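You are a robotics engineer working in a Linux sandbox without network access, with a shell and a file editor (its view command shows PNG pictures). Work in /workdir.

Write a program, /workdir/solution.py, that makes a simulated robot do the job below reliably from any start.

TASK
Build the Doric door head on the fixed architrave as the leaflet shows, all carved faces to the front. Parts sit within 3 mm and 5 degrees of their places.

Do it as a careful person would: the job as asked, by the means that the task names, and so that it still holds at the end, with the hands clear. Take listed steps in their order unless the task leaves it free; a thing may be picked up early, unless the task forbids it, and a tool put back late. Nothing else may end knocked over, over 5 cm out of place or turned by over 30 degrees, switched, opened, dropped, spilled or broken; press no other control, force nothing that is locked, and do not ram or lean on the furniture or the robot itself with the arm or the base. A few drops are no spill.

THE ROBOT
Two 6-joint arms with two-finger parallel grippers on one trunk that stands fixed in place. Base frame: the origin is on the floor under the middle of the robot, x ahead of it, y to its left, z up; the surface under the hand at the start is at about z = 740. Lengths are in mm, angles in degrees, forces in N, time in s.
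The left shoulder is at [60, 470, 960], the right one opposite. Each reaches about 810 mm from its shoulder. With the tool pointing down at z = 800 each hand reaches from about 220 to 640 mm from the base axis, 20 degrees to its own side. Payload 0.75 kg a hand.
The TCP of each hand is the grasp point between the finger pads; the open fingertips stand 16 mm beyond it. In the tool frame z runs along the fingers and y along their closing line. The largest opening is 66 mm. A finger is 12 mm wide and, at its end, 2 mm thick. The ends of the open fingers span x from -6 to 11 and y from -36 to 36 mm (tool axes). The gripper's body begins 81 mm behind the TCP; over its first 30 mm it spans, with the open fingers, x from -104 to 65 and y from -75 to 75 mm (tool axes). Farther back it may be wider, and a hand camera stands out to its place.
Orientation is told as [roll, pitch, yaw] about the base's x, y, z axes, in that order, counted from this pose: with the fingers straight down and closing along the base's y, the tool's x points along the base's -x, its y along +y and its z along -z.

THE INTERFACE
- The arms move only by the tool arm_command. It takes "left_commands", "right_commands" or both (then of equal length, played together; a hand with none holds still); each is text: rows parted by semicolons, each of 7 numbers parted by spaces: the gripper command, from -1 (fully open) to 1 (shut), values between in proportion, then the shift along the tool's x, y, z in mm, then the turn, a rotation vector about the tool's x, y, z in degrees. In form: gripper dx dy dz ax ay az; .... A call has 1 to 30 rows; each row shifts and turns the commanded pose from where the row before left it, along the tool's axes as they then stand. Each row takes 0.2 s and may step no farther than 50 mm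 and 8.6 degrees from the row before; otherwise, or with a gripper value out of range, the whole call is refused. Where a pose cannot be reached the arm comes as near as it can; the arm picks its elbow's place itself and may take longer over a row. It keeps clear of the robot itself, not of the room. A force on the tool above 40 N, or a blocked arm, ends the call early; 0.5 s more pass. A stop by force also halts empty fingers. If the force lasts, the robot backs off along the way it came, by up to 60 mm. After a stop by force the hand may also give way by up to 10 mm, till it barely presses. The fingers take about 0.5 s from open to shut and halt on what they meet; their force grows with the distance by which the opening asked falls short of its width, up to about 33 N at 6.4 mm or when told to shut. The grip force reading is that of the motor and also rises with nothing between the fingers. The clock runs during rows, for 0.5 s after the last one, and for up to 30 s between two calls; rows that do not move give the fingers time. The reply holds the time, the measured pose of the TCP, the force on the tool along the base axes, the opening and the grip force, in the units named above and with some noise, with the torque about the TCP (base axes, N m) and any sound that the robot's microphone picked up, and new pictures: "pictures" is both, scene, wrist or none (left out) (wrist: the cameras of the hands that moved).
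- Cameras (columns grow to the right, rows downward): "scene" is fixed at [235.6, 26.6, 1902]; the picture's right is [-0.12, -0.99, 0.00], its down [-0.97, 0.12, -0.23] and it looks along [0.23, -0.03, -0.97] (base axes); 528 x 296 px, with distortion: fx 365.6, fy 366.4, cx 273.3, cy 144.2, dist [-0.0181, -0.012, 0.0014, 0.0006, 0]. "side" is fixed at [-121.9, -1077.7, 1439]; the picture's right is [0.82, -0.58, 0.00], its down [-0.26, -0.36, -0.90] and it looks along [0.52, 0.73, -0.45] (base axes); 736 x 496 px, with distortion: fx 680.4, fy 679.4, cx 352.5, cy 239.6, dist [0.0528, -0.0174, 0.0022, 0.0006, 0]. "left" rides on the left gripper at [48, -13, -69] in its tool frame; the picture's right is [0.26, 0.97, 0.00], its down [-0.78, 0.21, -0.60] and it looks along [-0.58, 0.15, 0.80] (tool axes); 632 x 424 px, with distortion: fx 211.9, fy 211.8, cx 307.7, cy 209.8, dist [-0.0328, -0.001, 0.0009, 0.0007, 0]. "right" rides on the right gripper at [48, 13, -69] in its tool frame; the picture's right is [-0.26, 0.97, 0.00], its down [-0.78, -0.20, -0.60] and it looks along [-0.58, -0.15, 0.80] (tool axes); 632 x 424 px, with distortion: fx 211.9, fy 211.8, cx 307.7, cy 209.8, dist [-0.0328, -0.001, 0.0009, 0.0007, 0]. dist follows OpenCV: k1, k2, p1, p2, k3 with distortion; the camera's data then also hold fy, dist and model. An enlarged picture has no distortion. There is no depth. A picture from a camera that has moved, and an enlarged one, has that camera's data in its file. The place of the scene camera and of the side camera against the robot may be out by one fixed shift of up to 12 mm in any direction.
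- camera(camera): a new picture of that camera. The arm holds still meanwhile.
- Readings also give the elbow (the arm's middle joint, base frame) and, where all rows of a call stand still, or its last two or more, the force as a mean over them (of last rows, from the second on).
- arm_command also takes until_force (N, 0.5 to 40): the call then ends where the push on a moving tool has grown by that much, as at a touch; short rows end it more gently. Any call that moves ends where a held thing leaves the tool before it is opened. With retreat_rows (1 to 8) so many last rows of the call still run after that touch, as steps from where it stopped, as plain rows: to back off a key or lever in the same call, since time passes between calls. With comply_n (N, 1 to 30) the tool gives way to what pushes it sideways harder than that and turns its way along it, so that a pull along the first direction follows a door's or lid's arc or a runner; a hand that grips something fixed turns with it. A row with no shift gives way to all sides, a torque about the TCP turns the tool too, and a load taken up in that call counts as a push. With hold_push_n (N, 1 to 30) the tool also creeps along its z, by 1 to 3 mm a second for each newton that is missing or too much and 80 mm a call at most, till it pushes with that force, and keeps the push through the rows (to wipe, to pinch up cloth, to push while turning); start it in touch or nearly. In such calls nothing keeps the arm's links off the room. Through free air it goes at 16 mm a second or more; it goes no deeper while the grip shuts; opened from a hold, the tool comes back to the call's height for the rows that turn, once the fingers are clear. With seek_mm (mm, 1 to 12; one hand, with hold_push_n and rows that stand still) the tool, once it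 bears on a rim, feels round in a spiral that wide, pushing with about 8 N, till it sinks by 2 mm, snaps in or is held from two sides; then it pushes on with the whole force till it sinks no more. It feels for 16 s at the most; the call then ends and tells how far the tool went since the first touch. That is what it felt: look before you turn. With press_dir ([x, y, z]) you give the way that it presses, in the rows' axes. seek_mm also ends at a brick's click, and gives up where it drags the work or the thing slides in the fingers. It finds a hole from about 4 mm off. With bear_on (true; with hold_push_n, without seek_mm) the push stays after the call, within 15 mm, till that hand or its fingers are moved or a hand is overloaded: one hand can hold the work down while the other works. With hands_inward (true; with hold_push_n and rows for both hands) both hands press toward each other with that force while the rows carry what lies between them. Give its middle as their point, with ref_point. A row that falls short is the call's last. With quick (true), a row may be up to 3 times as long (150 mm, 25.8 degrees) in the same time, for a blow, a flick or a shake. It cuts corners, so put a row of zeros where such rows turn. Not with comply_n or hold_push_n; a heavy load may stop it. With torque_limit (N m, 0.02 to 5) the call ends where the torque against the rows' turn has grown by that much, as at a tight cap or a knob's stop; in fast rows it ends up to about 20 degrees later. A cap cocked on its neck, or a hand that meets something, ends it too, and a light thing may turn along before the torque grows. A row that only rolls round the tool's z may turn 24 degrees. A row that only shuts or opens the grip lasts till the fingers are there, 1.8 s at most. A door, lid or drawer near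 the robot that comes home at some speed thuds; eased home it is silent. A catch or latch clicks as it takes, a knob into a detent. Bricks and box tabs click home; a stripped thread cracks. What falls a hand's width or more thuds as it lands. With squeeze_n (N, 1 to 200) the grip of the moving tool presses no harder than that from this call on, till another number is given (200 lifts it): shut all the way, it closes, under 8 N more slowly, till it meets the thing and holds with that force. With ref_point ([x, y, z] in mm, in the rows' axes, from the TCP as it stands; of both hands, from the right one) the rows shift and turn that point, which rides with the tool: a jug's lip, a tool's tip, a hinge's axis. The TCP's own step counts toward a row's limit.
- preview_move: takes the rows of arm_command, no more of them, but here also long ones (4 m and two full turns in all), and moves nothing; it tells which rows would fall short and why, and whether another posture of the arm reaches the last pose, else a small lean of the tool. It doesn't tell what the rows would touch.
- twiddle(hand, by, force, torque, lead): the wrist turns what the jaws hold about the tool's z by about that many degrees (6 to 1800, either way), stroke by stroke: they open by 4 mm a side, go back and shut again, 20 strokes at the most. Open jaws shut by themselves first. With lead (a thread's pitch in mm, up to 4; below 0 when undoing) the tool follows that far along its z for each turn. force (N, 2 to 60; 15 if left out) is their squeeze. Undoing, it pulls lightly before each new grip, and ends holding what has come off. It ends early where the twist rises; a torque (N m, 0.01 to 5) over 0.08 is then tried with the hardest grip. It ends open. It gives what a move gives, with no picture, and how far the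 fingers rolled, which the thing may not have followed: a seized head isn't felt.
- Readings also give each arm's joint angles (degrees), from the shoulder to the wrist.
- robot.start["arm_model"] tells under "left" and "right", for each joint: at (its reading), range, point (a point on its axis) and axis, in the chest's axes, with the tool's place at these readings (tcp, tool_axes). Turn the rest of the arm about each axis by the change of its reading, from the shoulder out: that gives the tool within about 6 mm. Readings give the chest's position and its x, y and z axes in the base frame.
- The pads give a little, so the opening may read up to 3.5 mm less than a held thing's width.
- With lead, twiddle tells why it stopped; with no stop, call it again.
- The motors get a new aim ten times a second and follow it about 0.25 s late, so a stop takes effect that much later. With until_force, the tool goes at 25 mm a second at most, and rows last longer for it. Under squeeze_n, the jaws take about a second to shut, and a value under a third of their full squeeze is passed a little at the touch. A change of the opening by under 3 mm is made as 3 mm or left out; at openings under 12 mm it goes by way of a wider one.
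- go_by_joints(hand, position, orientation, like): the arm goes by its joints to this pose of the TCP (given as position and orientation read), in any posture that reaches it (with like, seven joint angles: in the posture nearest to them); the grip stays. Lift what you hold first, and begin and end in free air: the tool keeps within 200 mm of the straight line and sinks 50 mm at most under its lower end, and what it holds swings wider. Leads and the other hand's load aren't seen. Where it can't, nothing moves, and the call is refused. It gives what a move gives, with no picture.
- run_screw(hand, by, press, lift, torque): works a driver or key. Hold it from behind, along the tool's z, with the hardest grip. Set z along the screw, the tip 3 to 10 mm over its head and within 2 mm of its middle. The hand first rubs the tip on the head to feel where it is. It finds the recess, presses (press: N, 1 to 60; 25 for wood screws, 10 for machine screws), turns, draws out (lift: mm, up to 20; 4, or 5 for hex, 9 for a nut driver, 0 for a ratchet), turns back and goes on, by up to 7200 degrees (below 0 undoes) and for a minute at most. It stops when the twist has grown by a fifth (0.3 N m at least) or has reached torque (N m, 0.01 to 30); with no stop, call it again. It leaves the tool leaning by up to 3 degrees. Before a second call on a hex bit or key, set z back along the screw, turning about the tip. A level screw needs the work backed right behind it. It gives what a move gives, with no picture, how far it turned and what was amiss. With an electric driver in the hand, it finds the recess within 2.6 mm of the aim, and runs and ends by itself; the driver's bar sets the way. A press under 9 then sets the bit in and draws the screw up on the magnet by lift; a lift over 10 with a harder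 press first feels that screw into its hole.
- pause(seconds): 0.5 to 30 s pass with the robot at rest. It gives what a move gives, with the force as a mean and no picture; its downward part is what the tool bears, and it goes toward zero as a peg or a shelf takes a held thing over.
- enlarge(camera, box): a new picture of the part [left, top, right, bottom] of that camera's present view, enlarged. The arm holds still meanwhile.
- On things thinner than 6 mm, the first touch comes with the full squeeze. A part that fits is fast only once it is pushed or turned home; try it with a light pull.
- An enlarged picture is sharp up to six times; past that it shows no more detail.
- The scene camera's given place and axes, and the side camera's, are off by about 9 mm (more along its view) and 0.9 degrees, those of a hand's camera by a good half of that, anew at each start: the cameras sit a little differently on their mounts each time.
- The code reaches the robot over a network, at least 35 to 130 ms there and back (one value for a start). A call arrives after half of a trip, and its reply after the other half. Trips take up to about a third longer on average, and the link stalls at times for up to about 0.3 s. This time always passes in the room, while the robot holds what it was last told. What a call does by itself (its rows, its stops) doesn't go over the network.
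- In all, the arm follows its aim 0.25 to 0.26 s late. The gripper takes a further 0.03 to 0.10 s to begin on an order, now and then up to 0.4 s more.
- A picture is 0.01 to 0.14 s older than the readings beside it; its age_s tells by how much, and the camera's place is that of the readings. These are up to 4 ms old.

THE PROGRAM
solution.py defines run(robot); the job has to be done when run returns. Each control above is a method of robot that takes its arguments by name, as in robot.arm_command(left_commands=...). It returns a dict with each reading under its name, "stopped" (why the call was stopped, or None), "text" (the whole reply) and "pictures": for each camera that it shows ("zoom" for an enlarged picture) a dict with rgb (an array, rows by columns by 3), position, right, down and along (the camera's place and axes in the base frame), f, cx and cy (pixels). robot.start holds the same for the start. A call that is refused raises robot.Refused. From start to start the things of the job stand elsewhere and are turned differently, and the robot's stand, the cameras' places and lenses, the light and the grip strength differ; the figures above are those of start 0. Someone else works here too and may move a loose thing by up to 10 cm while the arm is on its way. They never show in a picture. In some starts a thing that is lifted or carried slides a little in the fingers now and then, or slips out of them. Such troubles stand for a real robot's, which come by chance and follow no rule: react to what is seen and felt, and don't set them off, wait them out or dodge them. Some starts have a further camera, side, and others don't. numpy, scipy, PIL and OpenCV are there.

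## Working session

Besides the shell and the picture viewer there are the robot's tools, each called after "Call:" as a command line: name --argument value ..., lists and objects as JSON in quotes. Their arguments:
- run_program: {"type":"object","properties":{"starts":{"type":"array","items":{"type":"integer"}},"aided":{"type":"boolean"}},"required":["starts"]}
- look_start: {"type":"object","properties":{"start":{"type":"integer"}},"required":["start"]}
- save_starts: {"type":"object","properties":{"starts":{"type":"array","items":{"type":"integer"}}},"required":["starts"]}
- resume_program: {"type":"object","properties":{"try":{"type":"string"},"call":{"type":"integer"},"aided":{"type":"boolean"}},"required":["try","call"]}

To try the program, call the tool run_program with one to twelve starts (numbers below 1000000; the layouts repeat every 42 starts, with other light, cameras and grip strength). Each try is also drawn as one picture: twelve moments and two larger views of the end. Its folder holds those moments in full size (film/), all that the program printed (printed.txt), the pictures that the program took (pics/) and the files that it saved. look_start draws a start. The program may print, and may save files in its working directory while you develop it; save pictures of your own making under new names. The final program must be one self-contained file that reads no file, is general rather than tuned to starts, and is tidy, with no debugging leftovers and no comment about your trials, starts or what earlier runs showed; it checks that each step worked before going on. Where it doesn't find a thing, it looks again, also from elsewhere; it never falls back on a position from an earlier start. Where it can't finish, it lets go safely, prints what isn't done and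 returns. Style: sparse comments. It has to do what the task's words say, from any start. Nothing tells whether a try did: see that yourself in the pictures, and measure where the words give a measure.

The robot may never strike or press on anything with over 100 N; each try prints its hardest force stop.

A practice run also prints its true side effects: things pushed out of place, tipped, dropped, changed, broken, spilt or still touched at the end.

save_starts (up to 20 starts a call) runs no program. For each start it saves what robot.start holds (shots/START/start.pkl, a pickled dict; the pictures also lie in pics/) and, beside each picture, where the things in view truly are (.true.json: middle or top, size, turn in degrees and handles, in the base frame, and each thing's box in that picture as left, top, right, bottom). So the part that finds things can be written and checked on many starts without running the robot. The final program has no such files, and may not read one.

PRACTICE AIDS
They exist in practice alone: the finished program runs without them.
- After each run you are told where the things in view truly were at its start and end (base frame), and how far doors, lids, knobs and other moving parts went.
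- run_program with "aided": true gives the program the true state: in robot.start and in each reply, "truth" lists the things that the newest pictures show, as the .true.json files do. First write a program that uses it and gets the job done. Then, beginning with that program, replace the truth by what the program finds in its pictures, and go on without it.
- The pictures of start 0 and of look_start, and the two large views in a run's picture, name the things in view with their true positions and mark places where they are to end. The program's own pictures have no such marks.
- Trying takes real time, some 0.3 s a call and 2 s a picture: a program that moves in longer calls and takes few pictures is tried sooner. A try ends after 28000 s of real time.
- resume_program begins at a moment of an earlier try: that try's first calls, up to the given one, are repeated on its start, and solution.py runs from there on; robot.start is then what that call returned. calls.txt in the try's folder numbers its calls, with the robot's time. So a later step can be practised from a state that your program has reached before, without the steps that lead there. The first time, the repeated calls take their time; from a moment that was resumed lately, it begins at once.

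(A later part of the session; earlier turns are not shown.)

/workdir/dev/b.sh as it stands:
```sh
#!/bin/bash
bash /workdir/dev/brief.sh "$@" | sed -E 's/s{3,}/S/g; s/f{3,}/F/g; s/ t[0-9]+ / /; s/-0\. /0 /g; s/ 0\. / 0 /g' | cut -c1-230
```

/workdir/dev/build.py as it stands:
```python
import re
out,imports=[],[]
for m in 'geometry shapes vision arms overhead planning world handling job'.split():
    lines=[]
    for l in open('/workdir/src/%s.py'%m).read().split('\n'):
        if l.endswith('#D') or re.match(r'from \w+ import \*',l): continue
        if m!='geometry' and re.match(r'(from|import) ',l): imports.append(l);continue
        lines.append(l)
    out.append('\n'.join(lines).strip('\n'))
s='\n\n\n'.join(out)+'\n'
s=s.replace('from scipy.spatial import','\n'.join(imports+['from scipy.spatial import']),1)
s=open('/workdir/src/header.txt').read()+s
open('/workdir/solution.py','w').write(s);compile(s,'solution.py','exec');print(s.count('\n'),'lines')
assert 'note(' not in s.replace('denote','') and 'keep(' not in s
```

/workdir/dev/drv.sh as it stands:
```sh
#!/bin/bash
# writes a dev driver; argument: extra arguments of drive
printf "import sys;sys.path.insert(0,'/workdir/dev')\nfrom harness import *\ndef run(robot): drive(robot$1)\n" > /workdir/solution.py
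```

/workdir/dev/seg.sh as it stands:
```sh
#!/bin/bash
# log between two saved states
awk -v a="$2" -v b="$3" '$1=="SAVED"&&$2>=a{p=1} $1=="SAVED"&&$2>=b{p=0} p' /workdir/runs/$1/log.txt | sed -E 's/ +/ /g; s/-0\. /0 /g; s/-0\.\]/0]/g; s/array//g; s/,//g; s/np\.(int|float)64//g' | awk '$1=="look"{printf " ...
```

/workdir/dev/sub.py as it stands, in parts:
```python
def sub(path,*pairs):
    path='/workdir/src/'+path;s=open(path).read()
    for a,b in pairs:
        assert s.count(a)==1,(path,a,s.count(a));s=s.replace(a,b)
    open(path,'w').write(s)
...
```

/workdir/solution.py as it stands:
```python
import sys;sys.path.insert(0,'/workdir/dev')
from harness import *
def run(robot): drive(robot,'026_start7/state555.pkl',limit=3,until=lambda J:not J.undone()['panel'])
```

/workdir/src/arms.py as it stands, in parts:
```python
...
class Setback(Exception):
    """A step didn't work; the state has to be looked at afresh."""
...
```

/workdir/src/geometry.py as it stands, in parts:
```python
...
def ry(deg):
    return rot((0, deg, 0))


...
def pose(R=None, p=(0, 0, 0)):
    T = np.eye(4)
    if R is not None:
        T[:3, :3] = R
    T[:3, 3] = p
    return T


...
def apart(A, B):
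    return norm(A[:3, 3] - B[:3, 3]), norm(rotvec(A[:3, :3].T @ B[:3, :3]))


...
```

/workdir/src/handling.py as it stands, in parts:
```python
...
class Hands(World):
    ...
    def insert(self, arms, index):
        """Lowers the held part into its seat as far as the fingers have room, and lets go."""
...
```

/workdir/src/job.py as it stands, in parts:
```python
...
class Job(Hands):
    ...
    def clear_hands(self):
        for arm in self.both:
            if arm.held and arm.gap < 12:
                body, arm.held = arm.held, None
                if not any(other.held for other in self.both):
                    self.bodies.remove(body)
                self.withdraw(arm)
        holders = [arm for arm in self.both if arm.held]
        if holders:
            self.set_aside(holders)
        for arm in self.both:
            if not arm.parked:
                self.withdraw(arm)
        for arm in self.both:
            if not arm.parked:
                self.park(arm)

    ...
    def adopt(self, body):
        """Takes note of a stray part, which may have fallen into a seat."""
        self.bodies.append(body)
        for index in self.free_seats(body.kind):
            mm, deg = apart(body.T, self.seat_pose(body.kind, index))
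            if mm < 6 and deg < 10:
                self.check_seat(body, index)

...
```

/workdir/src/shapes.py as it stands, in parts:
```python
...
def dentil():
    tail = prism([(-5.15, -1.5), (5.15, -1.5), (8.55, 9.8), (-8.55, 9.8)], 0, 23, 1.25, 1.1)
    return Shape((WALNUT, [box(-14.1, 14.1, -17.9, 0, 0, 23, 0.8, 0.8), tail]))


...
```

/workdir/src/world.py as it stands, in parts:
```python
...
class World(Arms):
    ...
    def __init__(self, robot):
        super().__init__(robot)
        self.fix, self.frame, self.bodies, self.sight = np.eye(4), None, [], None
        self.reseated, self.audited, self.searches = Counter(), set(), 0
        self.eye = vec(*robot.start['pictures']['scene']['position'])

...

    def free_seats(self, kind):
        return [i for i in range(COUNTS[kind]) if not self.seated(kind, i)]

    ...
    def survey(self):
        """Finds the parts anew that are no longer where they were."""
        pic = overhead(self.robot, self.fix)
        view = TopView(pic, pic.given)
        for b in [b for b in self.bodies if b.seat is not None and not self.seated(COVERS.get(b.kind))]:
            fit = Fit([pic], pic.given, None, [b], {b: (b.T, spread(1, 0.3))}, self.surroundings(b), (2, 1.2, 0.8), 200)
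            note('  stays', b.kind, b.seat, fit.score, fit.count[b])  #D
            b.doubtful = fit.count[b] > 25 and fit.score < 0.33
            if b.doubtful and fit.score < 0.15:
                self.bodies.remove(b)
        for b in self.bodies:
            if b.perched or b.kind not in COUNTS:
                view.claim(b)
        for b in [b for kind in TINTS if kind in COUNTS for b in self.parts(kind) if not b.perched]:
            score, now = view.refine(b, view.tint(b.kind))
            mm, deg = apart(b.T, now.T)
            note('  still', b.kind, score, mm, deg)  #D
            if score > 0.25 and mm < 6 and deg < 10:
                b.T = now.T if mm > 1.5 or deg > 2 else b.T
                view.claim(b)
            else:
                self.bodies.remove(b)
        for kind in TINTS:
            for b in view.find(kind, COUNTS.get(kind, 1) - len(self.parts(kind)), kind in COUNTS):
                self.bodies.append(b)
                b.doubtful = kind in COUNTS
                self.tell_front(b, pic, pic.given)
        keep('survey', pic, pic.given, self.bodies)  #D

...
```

View /workdir/v/a.png

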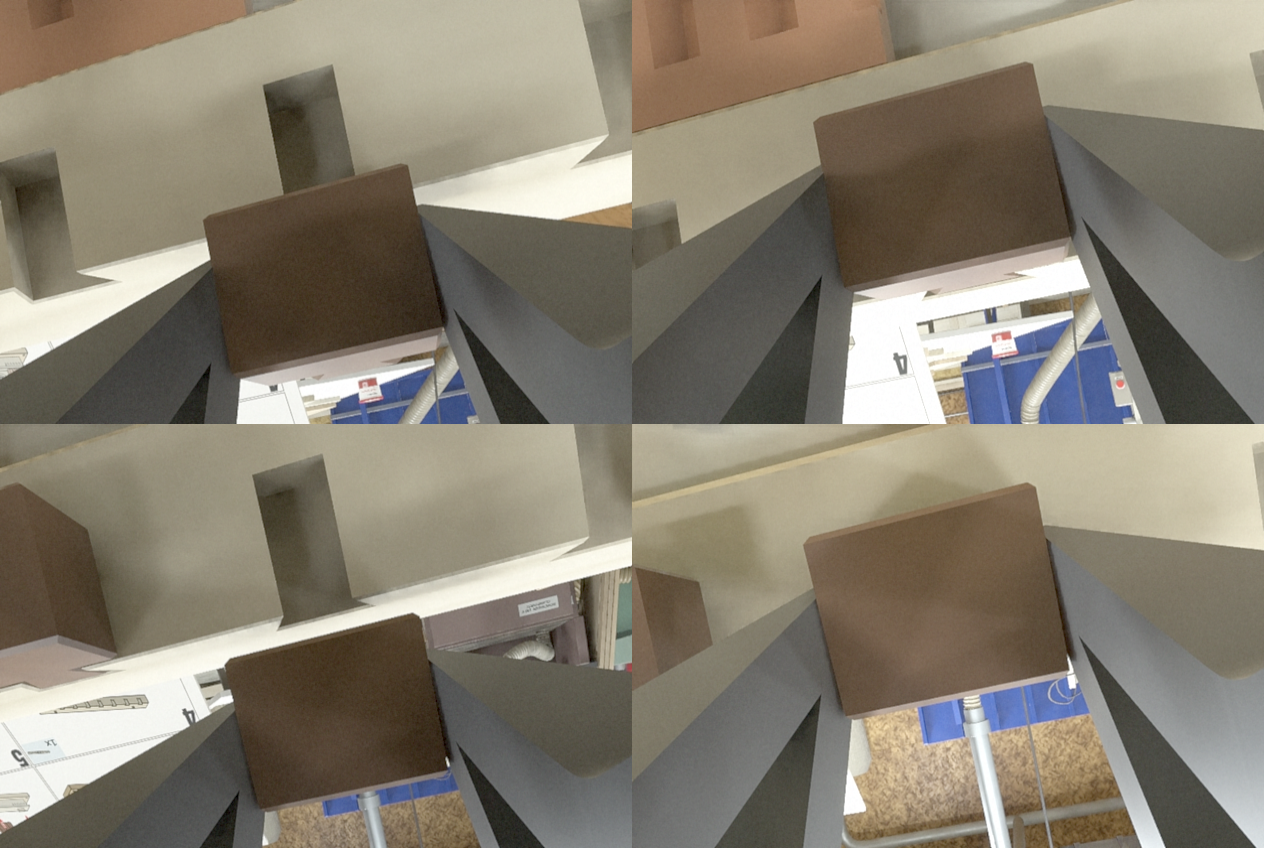

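```bash
cd /workdir; grep -n "bodies.remove" src/*.py; python - <<'E'
import sys;sys.path.insert(0,'/workdir/dev')
from sub import *
sub('shapes.py',("0, 23, 1.25, 1.1)","0, 23, 1.2, 1.2)"))
sub('world.py',
("self.fix, self.frame, self.bodies, self.sight = np.eye(4), None, [], None","self.fix, self.frame, self.bodies, self.sight, self.lost = np.eye(4), None, [], None, {}"),
("""            if b.doubtful and fit.score < 0.15:
                self.bodies.remove(b)
""","""            if b.doubtful and fit.score < 0.15:
                self.remove(b)
"""),
("""            else:
                self.bodies.remove(b)
""","""            else:
                self.remove(b)
"""),
("""                self.bodies.append(b)
                b.doubtful""","""                self.add(b)
                b.doubtful"""),
("""    def free_seats(self, kind):
""","""    def remove(self, body):
        self.bodies.remove(body)
        self.lost[body.kind] = body.T

    def add(self, body):
        \"\"\"Panels and dentils look the same upside down; they are taken to have turned as little as may be.\"\"\"
        if body.kind in ('panel', 'dentil'):
            flipped = body.T @ pose(ry(180), (0, 0, body.shape.hi[2]))
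            body.T = min(body.T, flipped, key=lambda T: apart(T, self.lost.get(body.kind, self.frame.T))[1])
        self.bodies.append(body)

    def free_seats(self, kind):
"""))
sub('handling.py',("""        self.bodies.remove(body)
        raise Setback(why""","""        self.remove(body)
        raise Setback(why"""))
sub('job.py',("                    self.bodies.remove(body)\n","                    self.remove(body)\n"),
("""        self.bodies.append(body)
        for index in self.free_seats""","""        self.add(body)
        for index in self.free_seats"""))
E
bash dev/b.sh 025_start9 025_start4 025_start15| grep "==\|band\|corona\|crown" | cut -c1-60; bash dev/drv.sh ",'025_start9/state376.pkl',limit=9,until=lambda J:not J.undone()['band'],before=dropper(0.75,3,lo=0.3)"
```

```text
src/handling.py:89:        self.bodies.remove(body)
src/job.py:226:                    self.bodies.remove(body)
src/job.py:295:            self.bodies.remove(body)
src/job.py:302:        self.bodies.remove(body)
src/world.py:101:                self.bodies.remove(b)
src/world.py:113:                self.bodies.remove(b)
== 025_start9
363 band l160/42 PUT
381 band l12/42,r185/42 INS0/0 SFd [b0 0.62 0.65|0.3 -0.9 0.
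658 corona l172/58 PUT
676 corona l16/58,r183/58
719 corona l8/58,r191/58 INS0/0 SFd [c0 0.61 0.61|0.5 0 -0.1
765 crown l166/57 PUT
785 crown l16/57,r183/57 INS0/0 SFd [c0 0.51 0.53|1.7 0.5 0.
     !! DONE {'triglyph': 0, 'panel': 0, 'band': 0, 'dentil'
== 025_start4
309 band l160/42 PUT
328 band l16/42,r183/42 INS0/0 SFd [b0 0.65 0.68|0.6 -0.8 0.
616 corona l172/58 PUT
635 corona l16/58,r183/58 INS0/0 SFrd [c0 0.6 0.61|0.2 -0.4 
683 crown l172/57 PUT
701 crown l16/57,r183/57 INS0/0 SFd [c0 0.54 0.55|1. 0 -0.2 
     !! DONE {'triglyph': 0, 'panel': 0, 'band': 0, 'dentil'
== 025_start15
293 band l208/42 PUT
310 band l6/42,r183/42 INS0/0 SFd [b0 0.52 0.52|0.4 0.1 -0.2
631 corona l164/58 PUT
649 corona l8/58,r183/58 INS0/0 SFd [c0 0.5 0.52|0.6 0.6 0.4
695 crown l166/57 PUT
714 crown l10/57,r183/57 INS0/0 SFd [c0 0.45 0.46|0.5 0.4 0.
     !! DONE {'triglyph': 0, 'panel': 0, 'band': 0, 'dentil'
```

```bash
cd /workdir; bash dev/drv.sh ",'025_start15/state293.pkl',limit=9,until=lambda J:not J.undone()['band'],before=dropper(0.75,3,lo=0.3)"
```

```text
(no output)
```

Call:
resume_program --try "025_start15" --call 293

```text
start 15: the program ran to its end; ended at 707 s after 234 calls; force stops 0; side effects: none; picture: runs/030_start15/film.png
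truly, at the start (base frame, mm): grooved triglyph middle [368.0, -327.0, 779.0], turned -94.0 degrees; grooved triglyph middle [371.0, -457.0, 779.0], turned -91.0 degrees; grooved triglyph middle [453.0, -426.0, 779.0], turned -112.0 degrees; grooved triglyph middle [552.0, -458.0, 779.0], turned -95.0 degrees; rosette panel middle [673.0, -357.0, 773.0], turned -68.0 degrees; rosette panel middle [620.0, -461.0, 773.0], turned -77.0 degrees; rosette panel middle [700.0, -516.0, 773.0], turned -96.0 degrees; slotted dentil band middle [646.0, 154.0, 762.0], turned 2.0 degrees; dovetailed dentil middle [371.0, -25.0, 751.0], turned -119.0 degrees; dovetailed dentil middle [489.0, 69.0, 751.0], turned -65.0 degrees; dovetailed dentil middle [477.0, 17.0, 751.0], turned -60.0 degrees; dovetailed dentil middle [447.0, -48.0, 751.0], turned -43.0 degrees; dovetailed dentil middle [513.0, -198.0, 751.0], turned -76.0 degrees; dovetailed dentil middle [394.0, -100.0, 751.0], turned -89.0 degrees; dovetailed dentil middle [431.0, -205.0, 751.0], turned -78.0 degrees; dovetailed dentil middle [464.0, -355.0, 751.0], turned -83.0 degrees
truly, at the end (base frame, mm): grooved triglyph middle [570.0, -63.0, 837.0], turned -90.0 degrees; grooved triglyph middle [570.0, 51.0, 837.0], turned -91.0 degrees; grooved triglyph middle [570.0, -177.0, 837.0], turned -90.0 degrees; grooved triglyph middle [570.0, -291.0, 837.0], turned -90.0 degrees; rosette panel middle [571.0, -234.0, 831.0], turned -90.0 degrees; rosette panel middle [570.0, -120.0, 831.0], turned -90.0 degrees; rosette panel middle [570.0, -6.0, 831.0], turned -90.0 degrees; slotted dentil band middle [322.0, -140.0, 761.0], turned -116.0 degrees; dovetailed dentil middle [363.0, 150.0, 751.0], turned -121.0 degrees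; dovetailed dentil middle [489.0, 69.0, 751.0], turned -65.0 degrees; dovetailed dentil middle [477.0, 17.0, 751.0], turned -60.0 degrees; dovetailed dentil middle [491.0, -54.0, 751.0], turned -23.0 degrees; dovetailed dentil middle [513.0, -198.0, 751.0], turned -76.0 degrees; dovetailed dentil middle [429.0, -123.0, 751.0], turned -114.0 degrees; dovetailed dentil middle [431.0, -205.0, 751.0], turned -78.0 degrees; dovetailed dentil middle [464.0, -355.0, 751.0], turned -83.0 degrees
Setback: test drop
Setback: test drop
Setback: test drop
Setback: test drop
Setback: test drop
Setback: no grasp is found for the band
Setback: no grasp is found for the band
Setback: no grasp is found for the band
```

```bash
cd /workdir; bash dev/seg.sh 030_start15 0 9999 | grep -v "settle\|still [dc]\|stays\|^ gaps" | cut -c1-130; ls runs/030_start15/*.jpg
```

```text
SAVED 293 t 0 real 0 cpu 1.43
PLAN band [3.2 inf] [1.5 1. ]
PICK band [632.1 158. 762.5] [('l' (208) (42.0) ([15. 0. 26.]) ([ 0.6 0.  -0.8]))]
L1.18/0.47 #4  refit band 0.66 191 [ 0.4 -0.7 0.2 0.1 -0.1 0.1]
L0.76/0.43 #8  refit band 0.49 141 [-0.1 0.4 -0.7 -0.4 0.2 0. ]
PUT band [ 285. -117.6 740. ] [ 0. 0. -89.1]
DROPPED band [421.7 -38.6 937.4] 44 70
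SETBACK 305 test drop
 found band 0.53 [276.9 -87.4 762.5] [ 0. 0. -76.6]
SAVED 327 t 496.5 real 27.02 cpu 7.14
L1.0/0.43 #36  refit band 0.59 576 [-0.1 -0.4 -0.1 0. -0.2 0. ]
SAVED 329 t 505.8 real 30.79 cpu 7.39
PLAN band [inf 1.9] [1.5 1. ]
PICK band [276.8 -87.7 762.5] [('r' (175) (42.0) ([ 0. 0. 26.]) ([ 0. 0. -1.]))]
L0.93/0.51 #39  refit band 0.7 254 [ 0.5 -0.2 0.1 0.1 0.1 -0.1]
L0.66/0.51 #44  refit band 0.67 247 [ 0.4 -0.7 0.3 -0.1 0.4 -0.2]
PUT band [ 285. -117.6 740. ] [ 0. 0. -89.1]
DROPPED band [ 286.6 -116. 789.6] 5 5
SETBACK 340 test drop
 found band 0.54 [ 285.2 -115. 762.5] [ 0 0. -88.9]
SAVED 362 t 533.8 real 48.83 cpu 11.93
L0.97/0.44 #71  refit band 0.6 679 [-0.4 -0.2 0 0. -0.3 0.1]
SAVED 364 t 542.6 real 52.09 cpu 12.17
PLAN band [4.3 2. ] [1.5 1. ]
PICK band [ 284.8 -115.2 762.5] [('l' (6) (42.0) ([-184.8 0.  26. ]) ([ 0.  -0.7 -0.7])) ('r' (183) (42.0) ([184.8 0.  26. ]) ([0 
L1.04/0.45 #75  refit band 0.51 201 [ 0.4 -1. 0.3 -0.2 0. -0.2]
L0.96/0.53 #77  refit band 0.63 245 [0. 0.8 0.1 0.3 0.1 0.3]
L0.82/0.44 #81  refit band 0.48 112 [-0.9 -0.2 -2.2 0.7 0.1 -0.6]
L0.87/0.49 #82  refit band 0.5 228 [ 0.3 -0.4 -0.3 -0.2 0.7 0 ]
DROPPED band [ 422.1 -117.2 928.8] 10 21
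SETBACK 378 test drop
L0.96/0.41 #89  refit band 0.18 227 [ 1.6 -1.1 -4.1 -1.8 -1.1 -0.5]
 refit band 0.52 104 [ -0.5 -24.8 -93.3 -30.6 -1.1 0.4]
PUT band [ 315. -162.6 740. ] [ 0. 0. -89.1]
DROPPED band [ 393.6 -141.5 859.6] 8 20
SETBACK 386 test drop
 found band 0.61 [ 312.9 -140.9 761. ] [-55.7 87.1 -87.1]
 found dentil 0.37 [480.1 -52.3 751.5] [ 0. 0 -21.6]
 found dentil 0.35 [ 387. -103.9 751.5] [ 0. 0 -99.5]
 found dentil 0.35 [314.7 -6.5 751.5] [ 0. 0 -112.3]
SAVED 408 t 596.9 real 84.89 cpu 19.38
L0.95/0.45 #117  refit band 0.61 485 [-0.6 -0.3 -0.1 -0.3 -0.8 0. ]
SAVED 410 t 607.4 real 88.79 cpu 19.6
L1.06/0.49 #119  refit dentil 0.46 85 [ 0.2 -0.1 0 0. 0 0.2]
SAVED 412 t 610.6 real 90.49 cpu 19.82
L0.93/0.52 #121  refit dentil 0.44 79 [ 0.3 0.1 0 0. 0. -0.1]
SAVED 414 t 613.2 real 91.99 cpu 20.03
L0.85/0.48 #123  refit dentil 0.46 87 [ 0. -0.7 0 0. 0. 1. ]
SAVED 416 t 615.8 real 93.46 cpu 20.23
PLAN band [inf inf] [2. 1.3]
PICK dentil [314.7 -7.2 751.5] [('l' (25) (28.0) ([ 0. -13. 15.]) ([ 0. 0. -1.]))]
L1.1/0.54 #127  refit dentil 0.44 84 [ 0.6 0.4 -0.1 0 0. -0.1]
L0.66/0.53 #133  refit dentil 0.43 86 [ 0.3 0.3 -0.1 -0.1 0. 0.5]
PUT dentil [353.5 148. 740. ] [ 0. 0. -120.]
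L0.87/0.48 #135  refit dentil 0.44 85 [ 0.2 0 -0.5 0.1 0 0. ]
L0.6/0.5 #141  refit dentil 0.48 97 [-0.9 -0.4 -0.1 0. 0. -0.5]
SAVED 434 t 644.7 real 108.08 cpu 22.61
PLAN band [inf inf] [2. 1.3]
PICK dentil [ 387.3 -103.8 751.5] [('r' (22) (28.0) ([ 0. -13. 15.]) ([-0.1 0.  -1. ]))]
L0.98/0.59 #145  refit dentil 0.44 132 [ 0. -0.1 -0.1 0. 0. 0.2]
L0.7/0.58 #149  refit dentil 0.61 146 [0.6 0.1 0.7 0.4 0.4 0.3]
PUT dentil [ 428.5 -127. 740. ] [ 0. 0. -120.]
DROPPED dentil [ 413.9 -120. 777.8] 4 6
SETBACK 445 test drop
 still band 0.62 0.76 0.09
 found dentil 0.38 [ 419.3 -122.4 751.5] [ 0. 0 -113.8]
SAVED 467 t 679.8 real 128.08 cpu 27.83
L0.95/0.51 #176  refit dentil 0.49 92 [0 -0.2 0 0. 0. -0.5]
SAVED 469 t 688.0 real 131.21 cpu 28.06
PLAN band [inf inf] [2. 1.3]
SETBACK 470 no grasp is found for the band
 still band 0.62 0.76 0.09
SAVED 490 t 698.4 real 140.21 cpu 31.0
PLAN band [inf inf] [2. 1.3]
SETBACK 491 no grasp is found for the band
 still band 0.62 0.75 0.09
SAVED 508 t 698.4 real 146.32 cpu 33.9
PLAN band [inf inf] [2. 1.3]
SETBACK 509 no grasp is found for the band
 still band 0.61 0.76 0.08
SAVED 526 t 698.4 real 152.41 cpu 36.83
PLAN band [inf inf] [2. 1.3]
SETBACK 527 no grasp is found for the band
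DONE stopped
SAVED 527 t 698.4 real 153.14 cpu 38.09
runs/030_start15/survey115.jpg
runs/030_start15/survey174.jpg
runs/030_start15/survey197.jpg
runs/030_start15/survey215.jpg
runs/030_start15/survey233.jpg
runs/030_start15/survey34.jpg
runs/030_start15/survey69.jpg
```

```bash
cd /workdir; python dev/build.py; cp solution.py v/solution_031.py
```

```text
2146 lines
```

Call:
run_program --starts '[20,21]'

```text
start 20: the program ran to its end; ended at 1269 s after 853 calls; force stops 0; side effects: none; picture: runs/031_start20/film.png
truly, at the start (base frame, mm): grooved triglyph middle [447.0, -291.0, 779.0], turned -94.0 degrees; grooved triglyph middle [411.0, -395.0, 779.0], turned -129.0 degrees; grooved triglyph middle [561.0, -325.0, 779.0], turned -75.0 degrees; grooved triglyph middle [555.0, -408.0, 779.0], turned -75.0 degrees; rosette panel middle [653.0, -246.0, 773.0], turned -80.0 degrees; rosette panel middle [625.0, -392.0, 773.0], turned -95.0 degrees; rosette panel middle [717.0, -324.0, 773.0], turned -80.0 degrees; slotted dentil band middle [595.0, 267.0, 762.0], turned 2.0 degrees; dovetailed dentil middle [493.0, 194.0, 751.0], turned -82.0 degrees; dovetailed dentil middle [366.0, 54.0, 751.0], turned -115.0 degrees; dovetailed dentil middle [489.0, 143.0, 751.0], turned -78.0 degrees; dovetailed dentil middle [398.0, -24.0, 751.0], turned -108.0 degrees; dovetailed dentil middle [489.0, -34.0, 751.0], turned -90.0 degrees; dovetailed dentil middle [396.0, -110.0, 751.0], turned -73.0 degrees; dovetailed dentil middle [459.0, -105.0, 751.0], turned -123.0 degrees; dovetailed dentil middle [501.0, -221.0, 751.0], turned -78.0 degrees
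truly, at the end (base frame, mm): grooved triglyph middle [570.0, -191.0, 837.0], turned -90.0 degrees; grooved triglyph middle [570.0, -77.0, 837.0], turned -90.0 degrees; grooved triglyph middle [570.0, 151.0, 837.0], turned -90.0 degrees; grooved triglyph middle [570.0, 37.0, 837.0], turned -90.0 degrees; rosette panel middle [570.0, -134.0, 831.0], turned -90.0 degrees; rosette panel middle [570.0, -20.0, 831.0], turned -90.0 degrees; rosette panel middle [570.0, 94.0, 831.0], turned -90.0 degrees; slotted dentil band middle [568.0, -19.0, 886.0], turned -90.0 degrees; dovetailed dentil middle [543.0, 56.0, 888.0], turned -90.0 degrees; dovetailed dentil middle [543.0, 156.0, 888.0], turned -90.0 degrees; dovetailed dentil middle [543.0, 6.0, 888.0], turned -90.0 degrees; dovetailed dentil middle [543.0, 106.0, 888.0], turned -90.0 degrees; dovetailed dentil middle [543.0, -94.0, 888.0], turned -90.0 degrees; dovetailed dentil middle [543.0, -144.0, 888.0], turned -90.0 degrees; dovetailed dentil middle [543.0, -194.0, 888.0], turned -90.0 degrees; dovetailed dentil middle [543.0, -44.0, 888.0], turned -90.0 degrees
Setback: the triglyph is not where it was
Setback: a move was stopped: stopped in row 9 (right hand): the held thing left the tool; the commanded pose is now the measured one
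The door head is built.

start 21: the program ran to its end; ended at 1165 s after 785 calls; force stops 0; side effects: none; picture: runs/031_start21/film.png
truly, at the start (base frame, mm): grooved triglyph middle [365.0, -257.0, 779.0], turned -124.0 degrees; grooved triglyph middle [462.0, -472.0, 779.0], turned -127.0 degrees; grooved triglyph middle [522.0, -336.0, 779.0], turned -99.0 degrees; grooved triglyph middle [680.0, -372.0, 779.0], turned -113.0 degrees; rosette panel middle [602.0, -305.0, 773.0], turned -86.0 degrees; rosette panel middle [610.0, -457.0, 773.0], turned -94.0 degrees; rosette panel middle [692.0, -263.0, 773.0], turned -58.0 degrees; slotted dentil band middle [649.0, 257.0, 762.0], turned -3.0 degrees; dovetailed dentil middle [406.0, 110.0, 751.0], turned -87.0 degrees; dovetailed dentil middle [479.0, 185.0, 751.0], turned -63.0 degrees; dovetailed dentil middle [489.0, 79.0, 751.0], turned -100.0 degrees; dovetailed dentil middle [507.0, 28.0, 751.0], turned -82.0 degrees; dovetailed dentil middle [425.0, -52.0, 751.0], turned -74.0 degrees; dovetailed dentil middle [477.0, -106.0, 751.0], turned -57.0 degrees; dovetailed dentil middle [504.0, -50.0, 751.0], turned -124.0 degrees; dovetailed dentil middle [409.0, -189.0, 751.0], turned -73.0 degrees
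truly, at the end (base frame, mm): grooved triglyph middle [570.0, 37.0, 837.0], turned -90.0 degrees; grooved triglyph middle [570.0, 151.0, 837.0], turned -90.0 degrees; grooved triglyph middle [570.0, -191.0, 837.0], turned -90.0 degrees; grooved triglyph middle [570.0, -77.0, 837.0], turned -90.0 degrees; rosette panel middle [571.0, -134.0, 831.0], turned -90.0 degrees; rosette panel middle [571.0, -20.0, 831.0], turned -90.0 degrees; rosette panel middle [571.0, 94.0, 831.0], turned -90.0 degrees; slotted dentil band middle [569.0, -20.0, 886.0], turned -90.0 degrees; dovetailed dentil middle [543.0, 55.0, 888.0], turned -90.0 degrees; dovetailed dentil middle [543.0, 155.0, 888.0], turned -90.0 degrees; dovetailed dentil middle [543.0, 105.0, 888.0], turned -90.0 degrees; dovetailed dentil middle [544.0, -45.0, 888.0], turned -90.0 degrees; dovetailed dentil middle [544.0, -195.0, 888.0], turned -90.0 degrees; dovetailed dentil middle [544.0, -95.0, 888.0], turned -90.0 degrees; dovetailed dentil middle [544.0, 5.0, 888.0], turned -89.0 degrees; dovetailed dentil middle [544.0, -145.0, 888.0], turned -90.0 degrees
Setback: a move was stopped: stopped in row 3 (left hand): the held thing left the tool; the commanded pose is now the measured one
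The door head is built.
```

```bash
cd /workdir; ls; ls runs | tail -8; ls runs/031_start20; wc -l solution.py src/*; cmp solution.py v/solution_031.py && echo same
```

```text
dev
mont.py
ortho.py
pics
runs
shots
solution.py
src
start0
tops
v
026_start5
026_start7
027_start1
028_start1
029_start7
030_start15
031_start20
031_start21
calls.txt
film
film.png
pics
printed.txt
solution.py
   2146 solution.py
      0 src/__pycache__
    196 src/arms.py
    144 src/geometry.py
    331 src/handling.py
      5 src/header.txt
    389 src/job.py
      7 src/notes.py
    158 src/overhead.py
    236 src/planning.py
    215 src/shapes.py
    223 src/vision.py
    291 src/world.py
   4341 total
samewc: src/__pycache__: Is a directory
```

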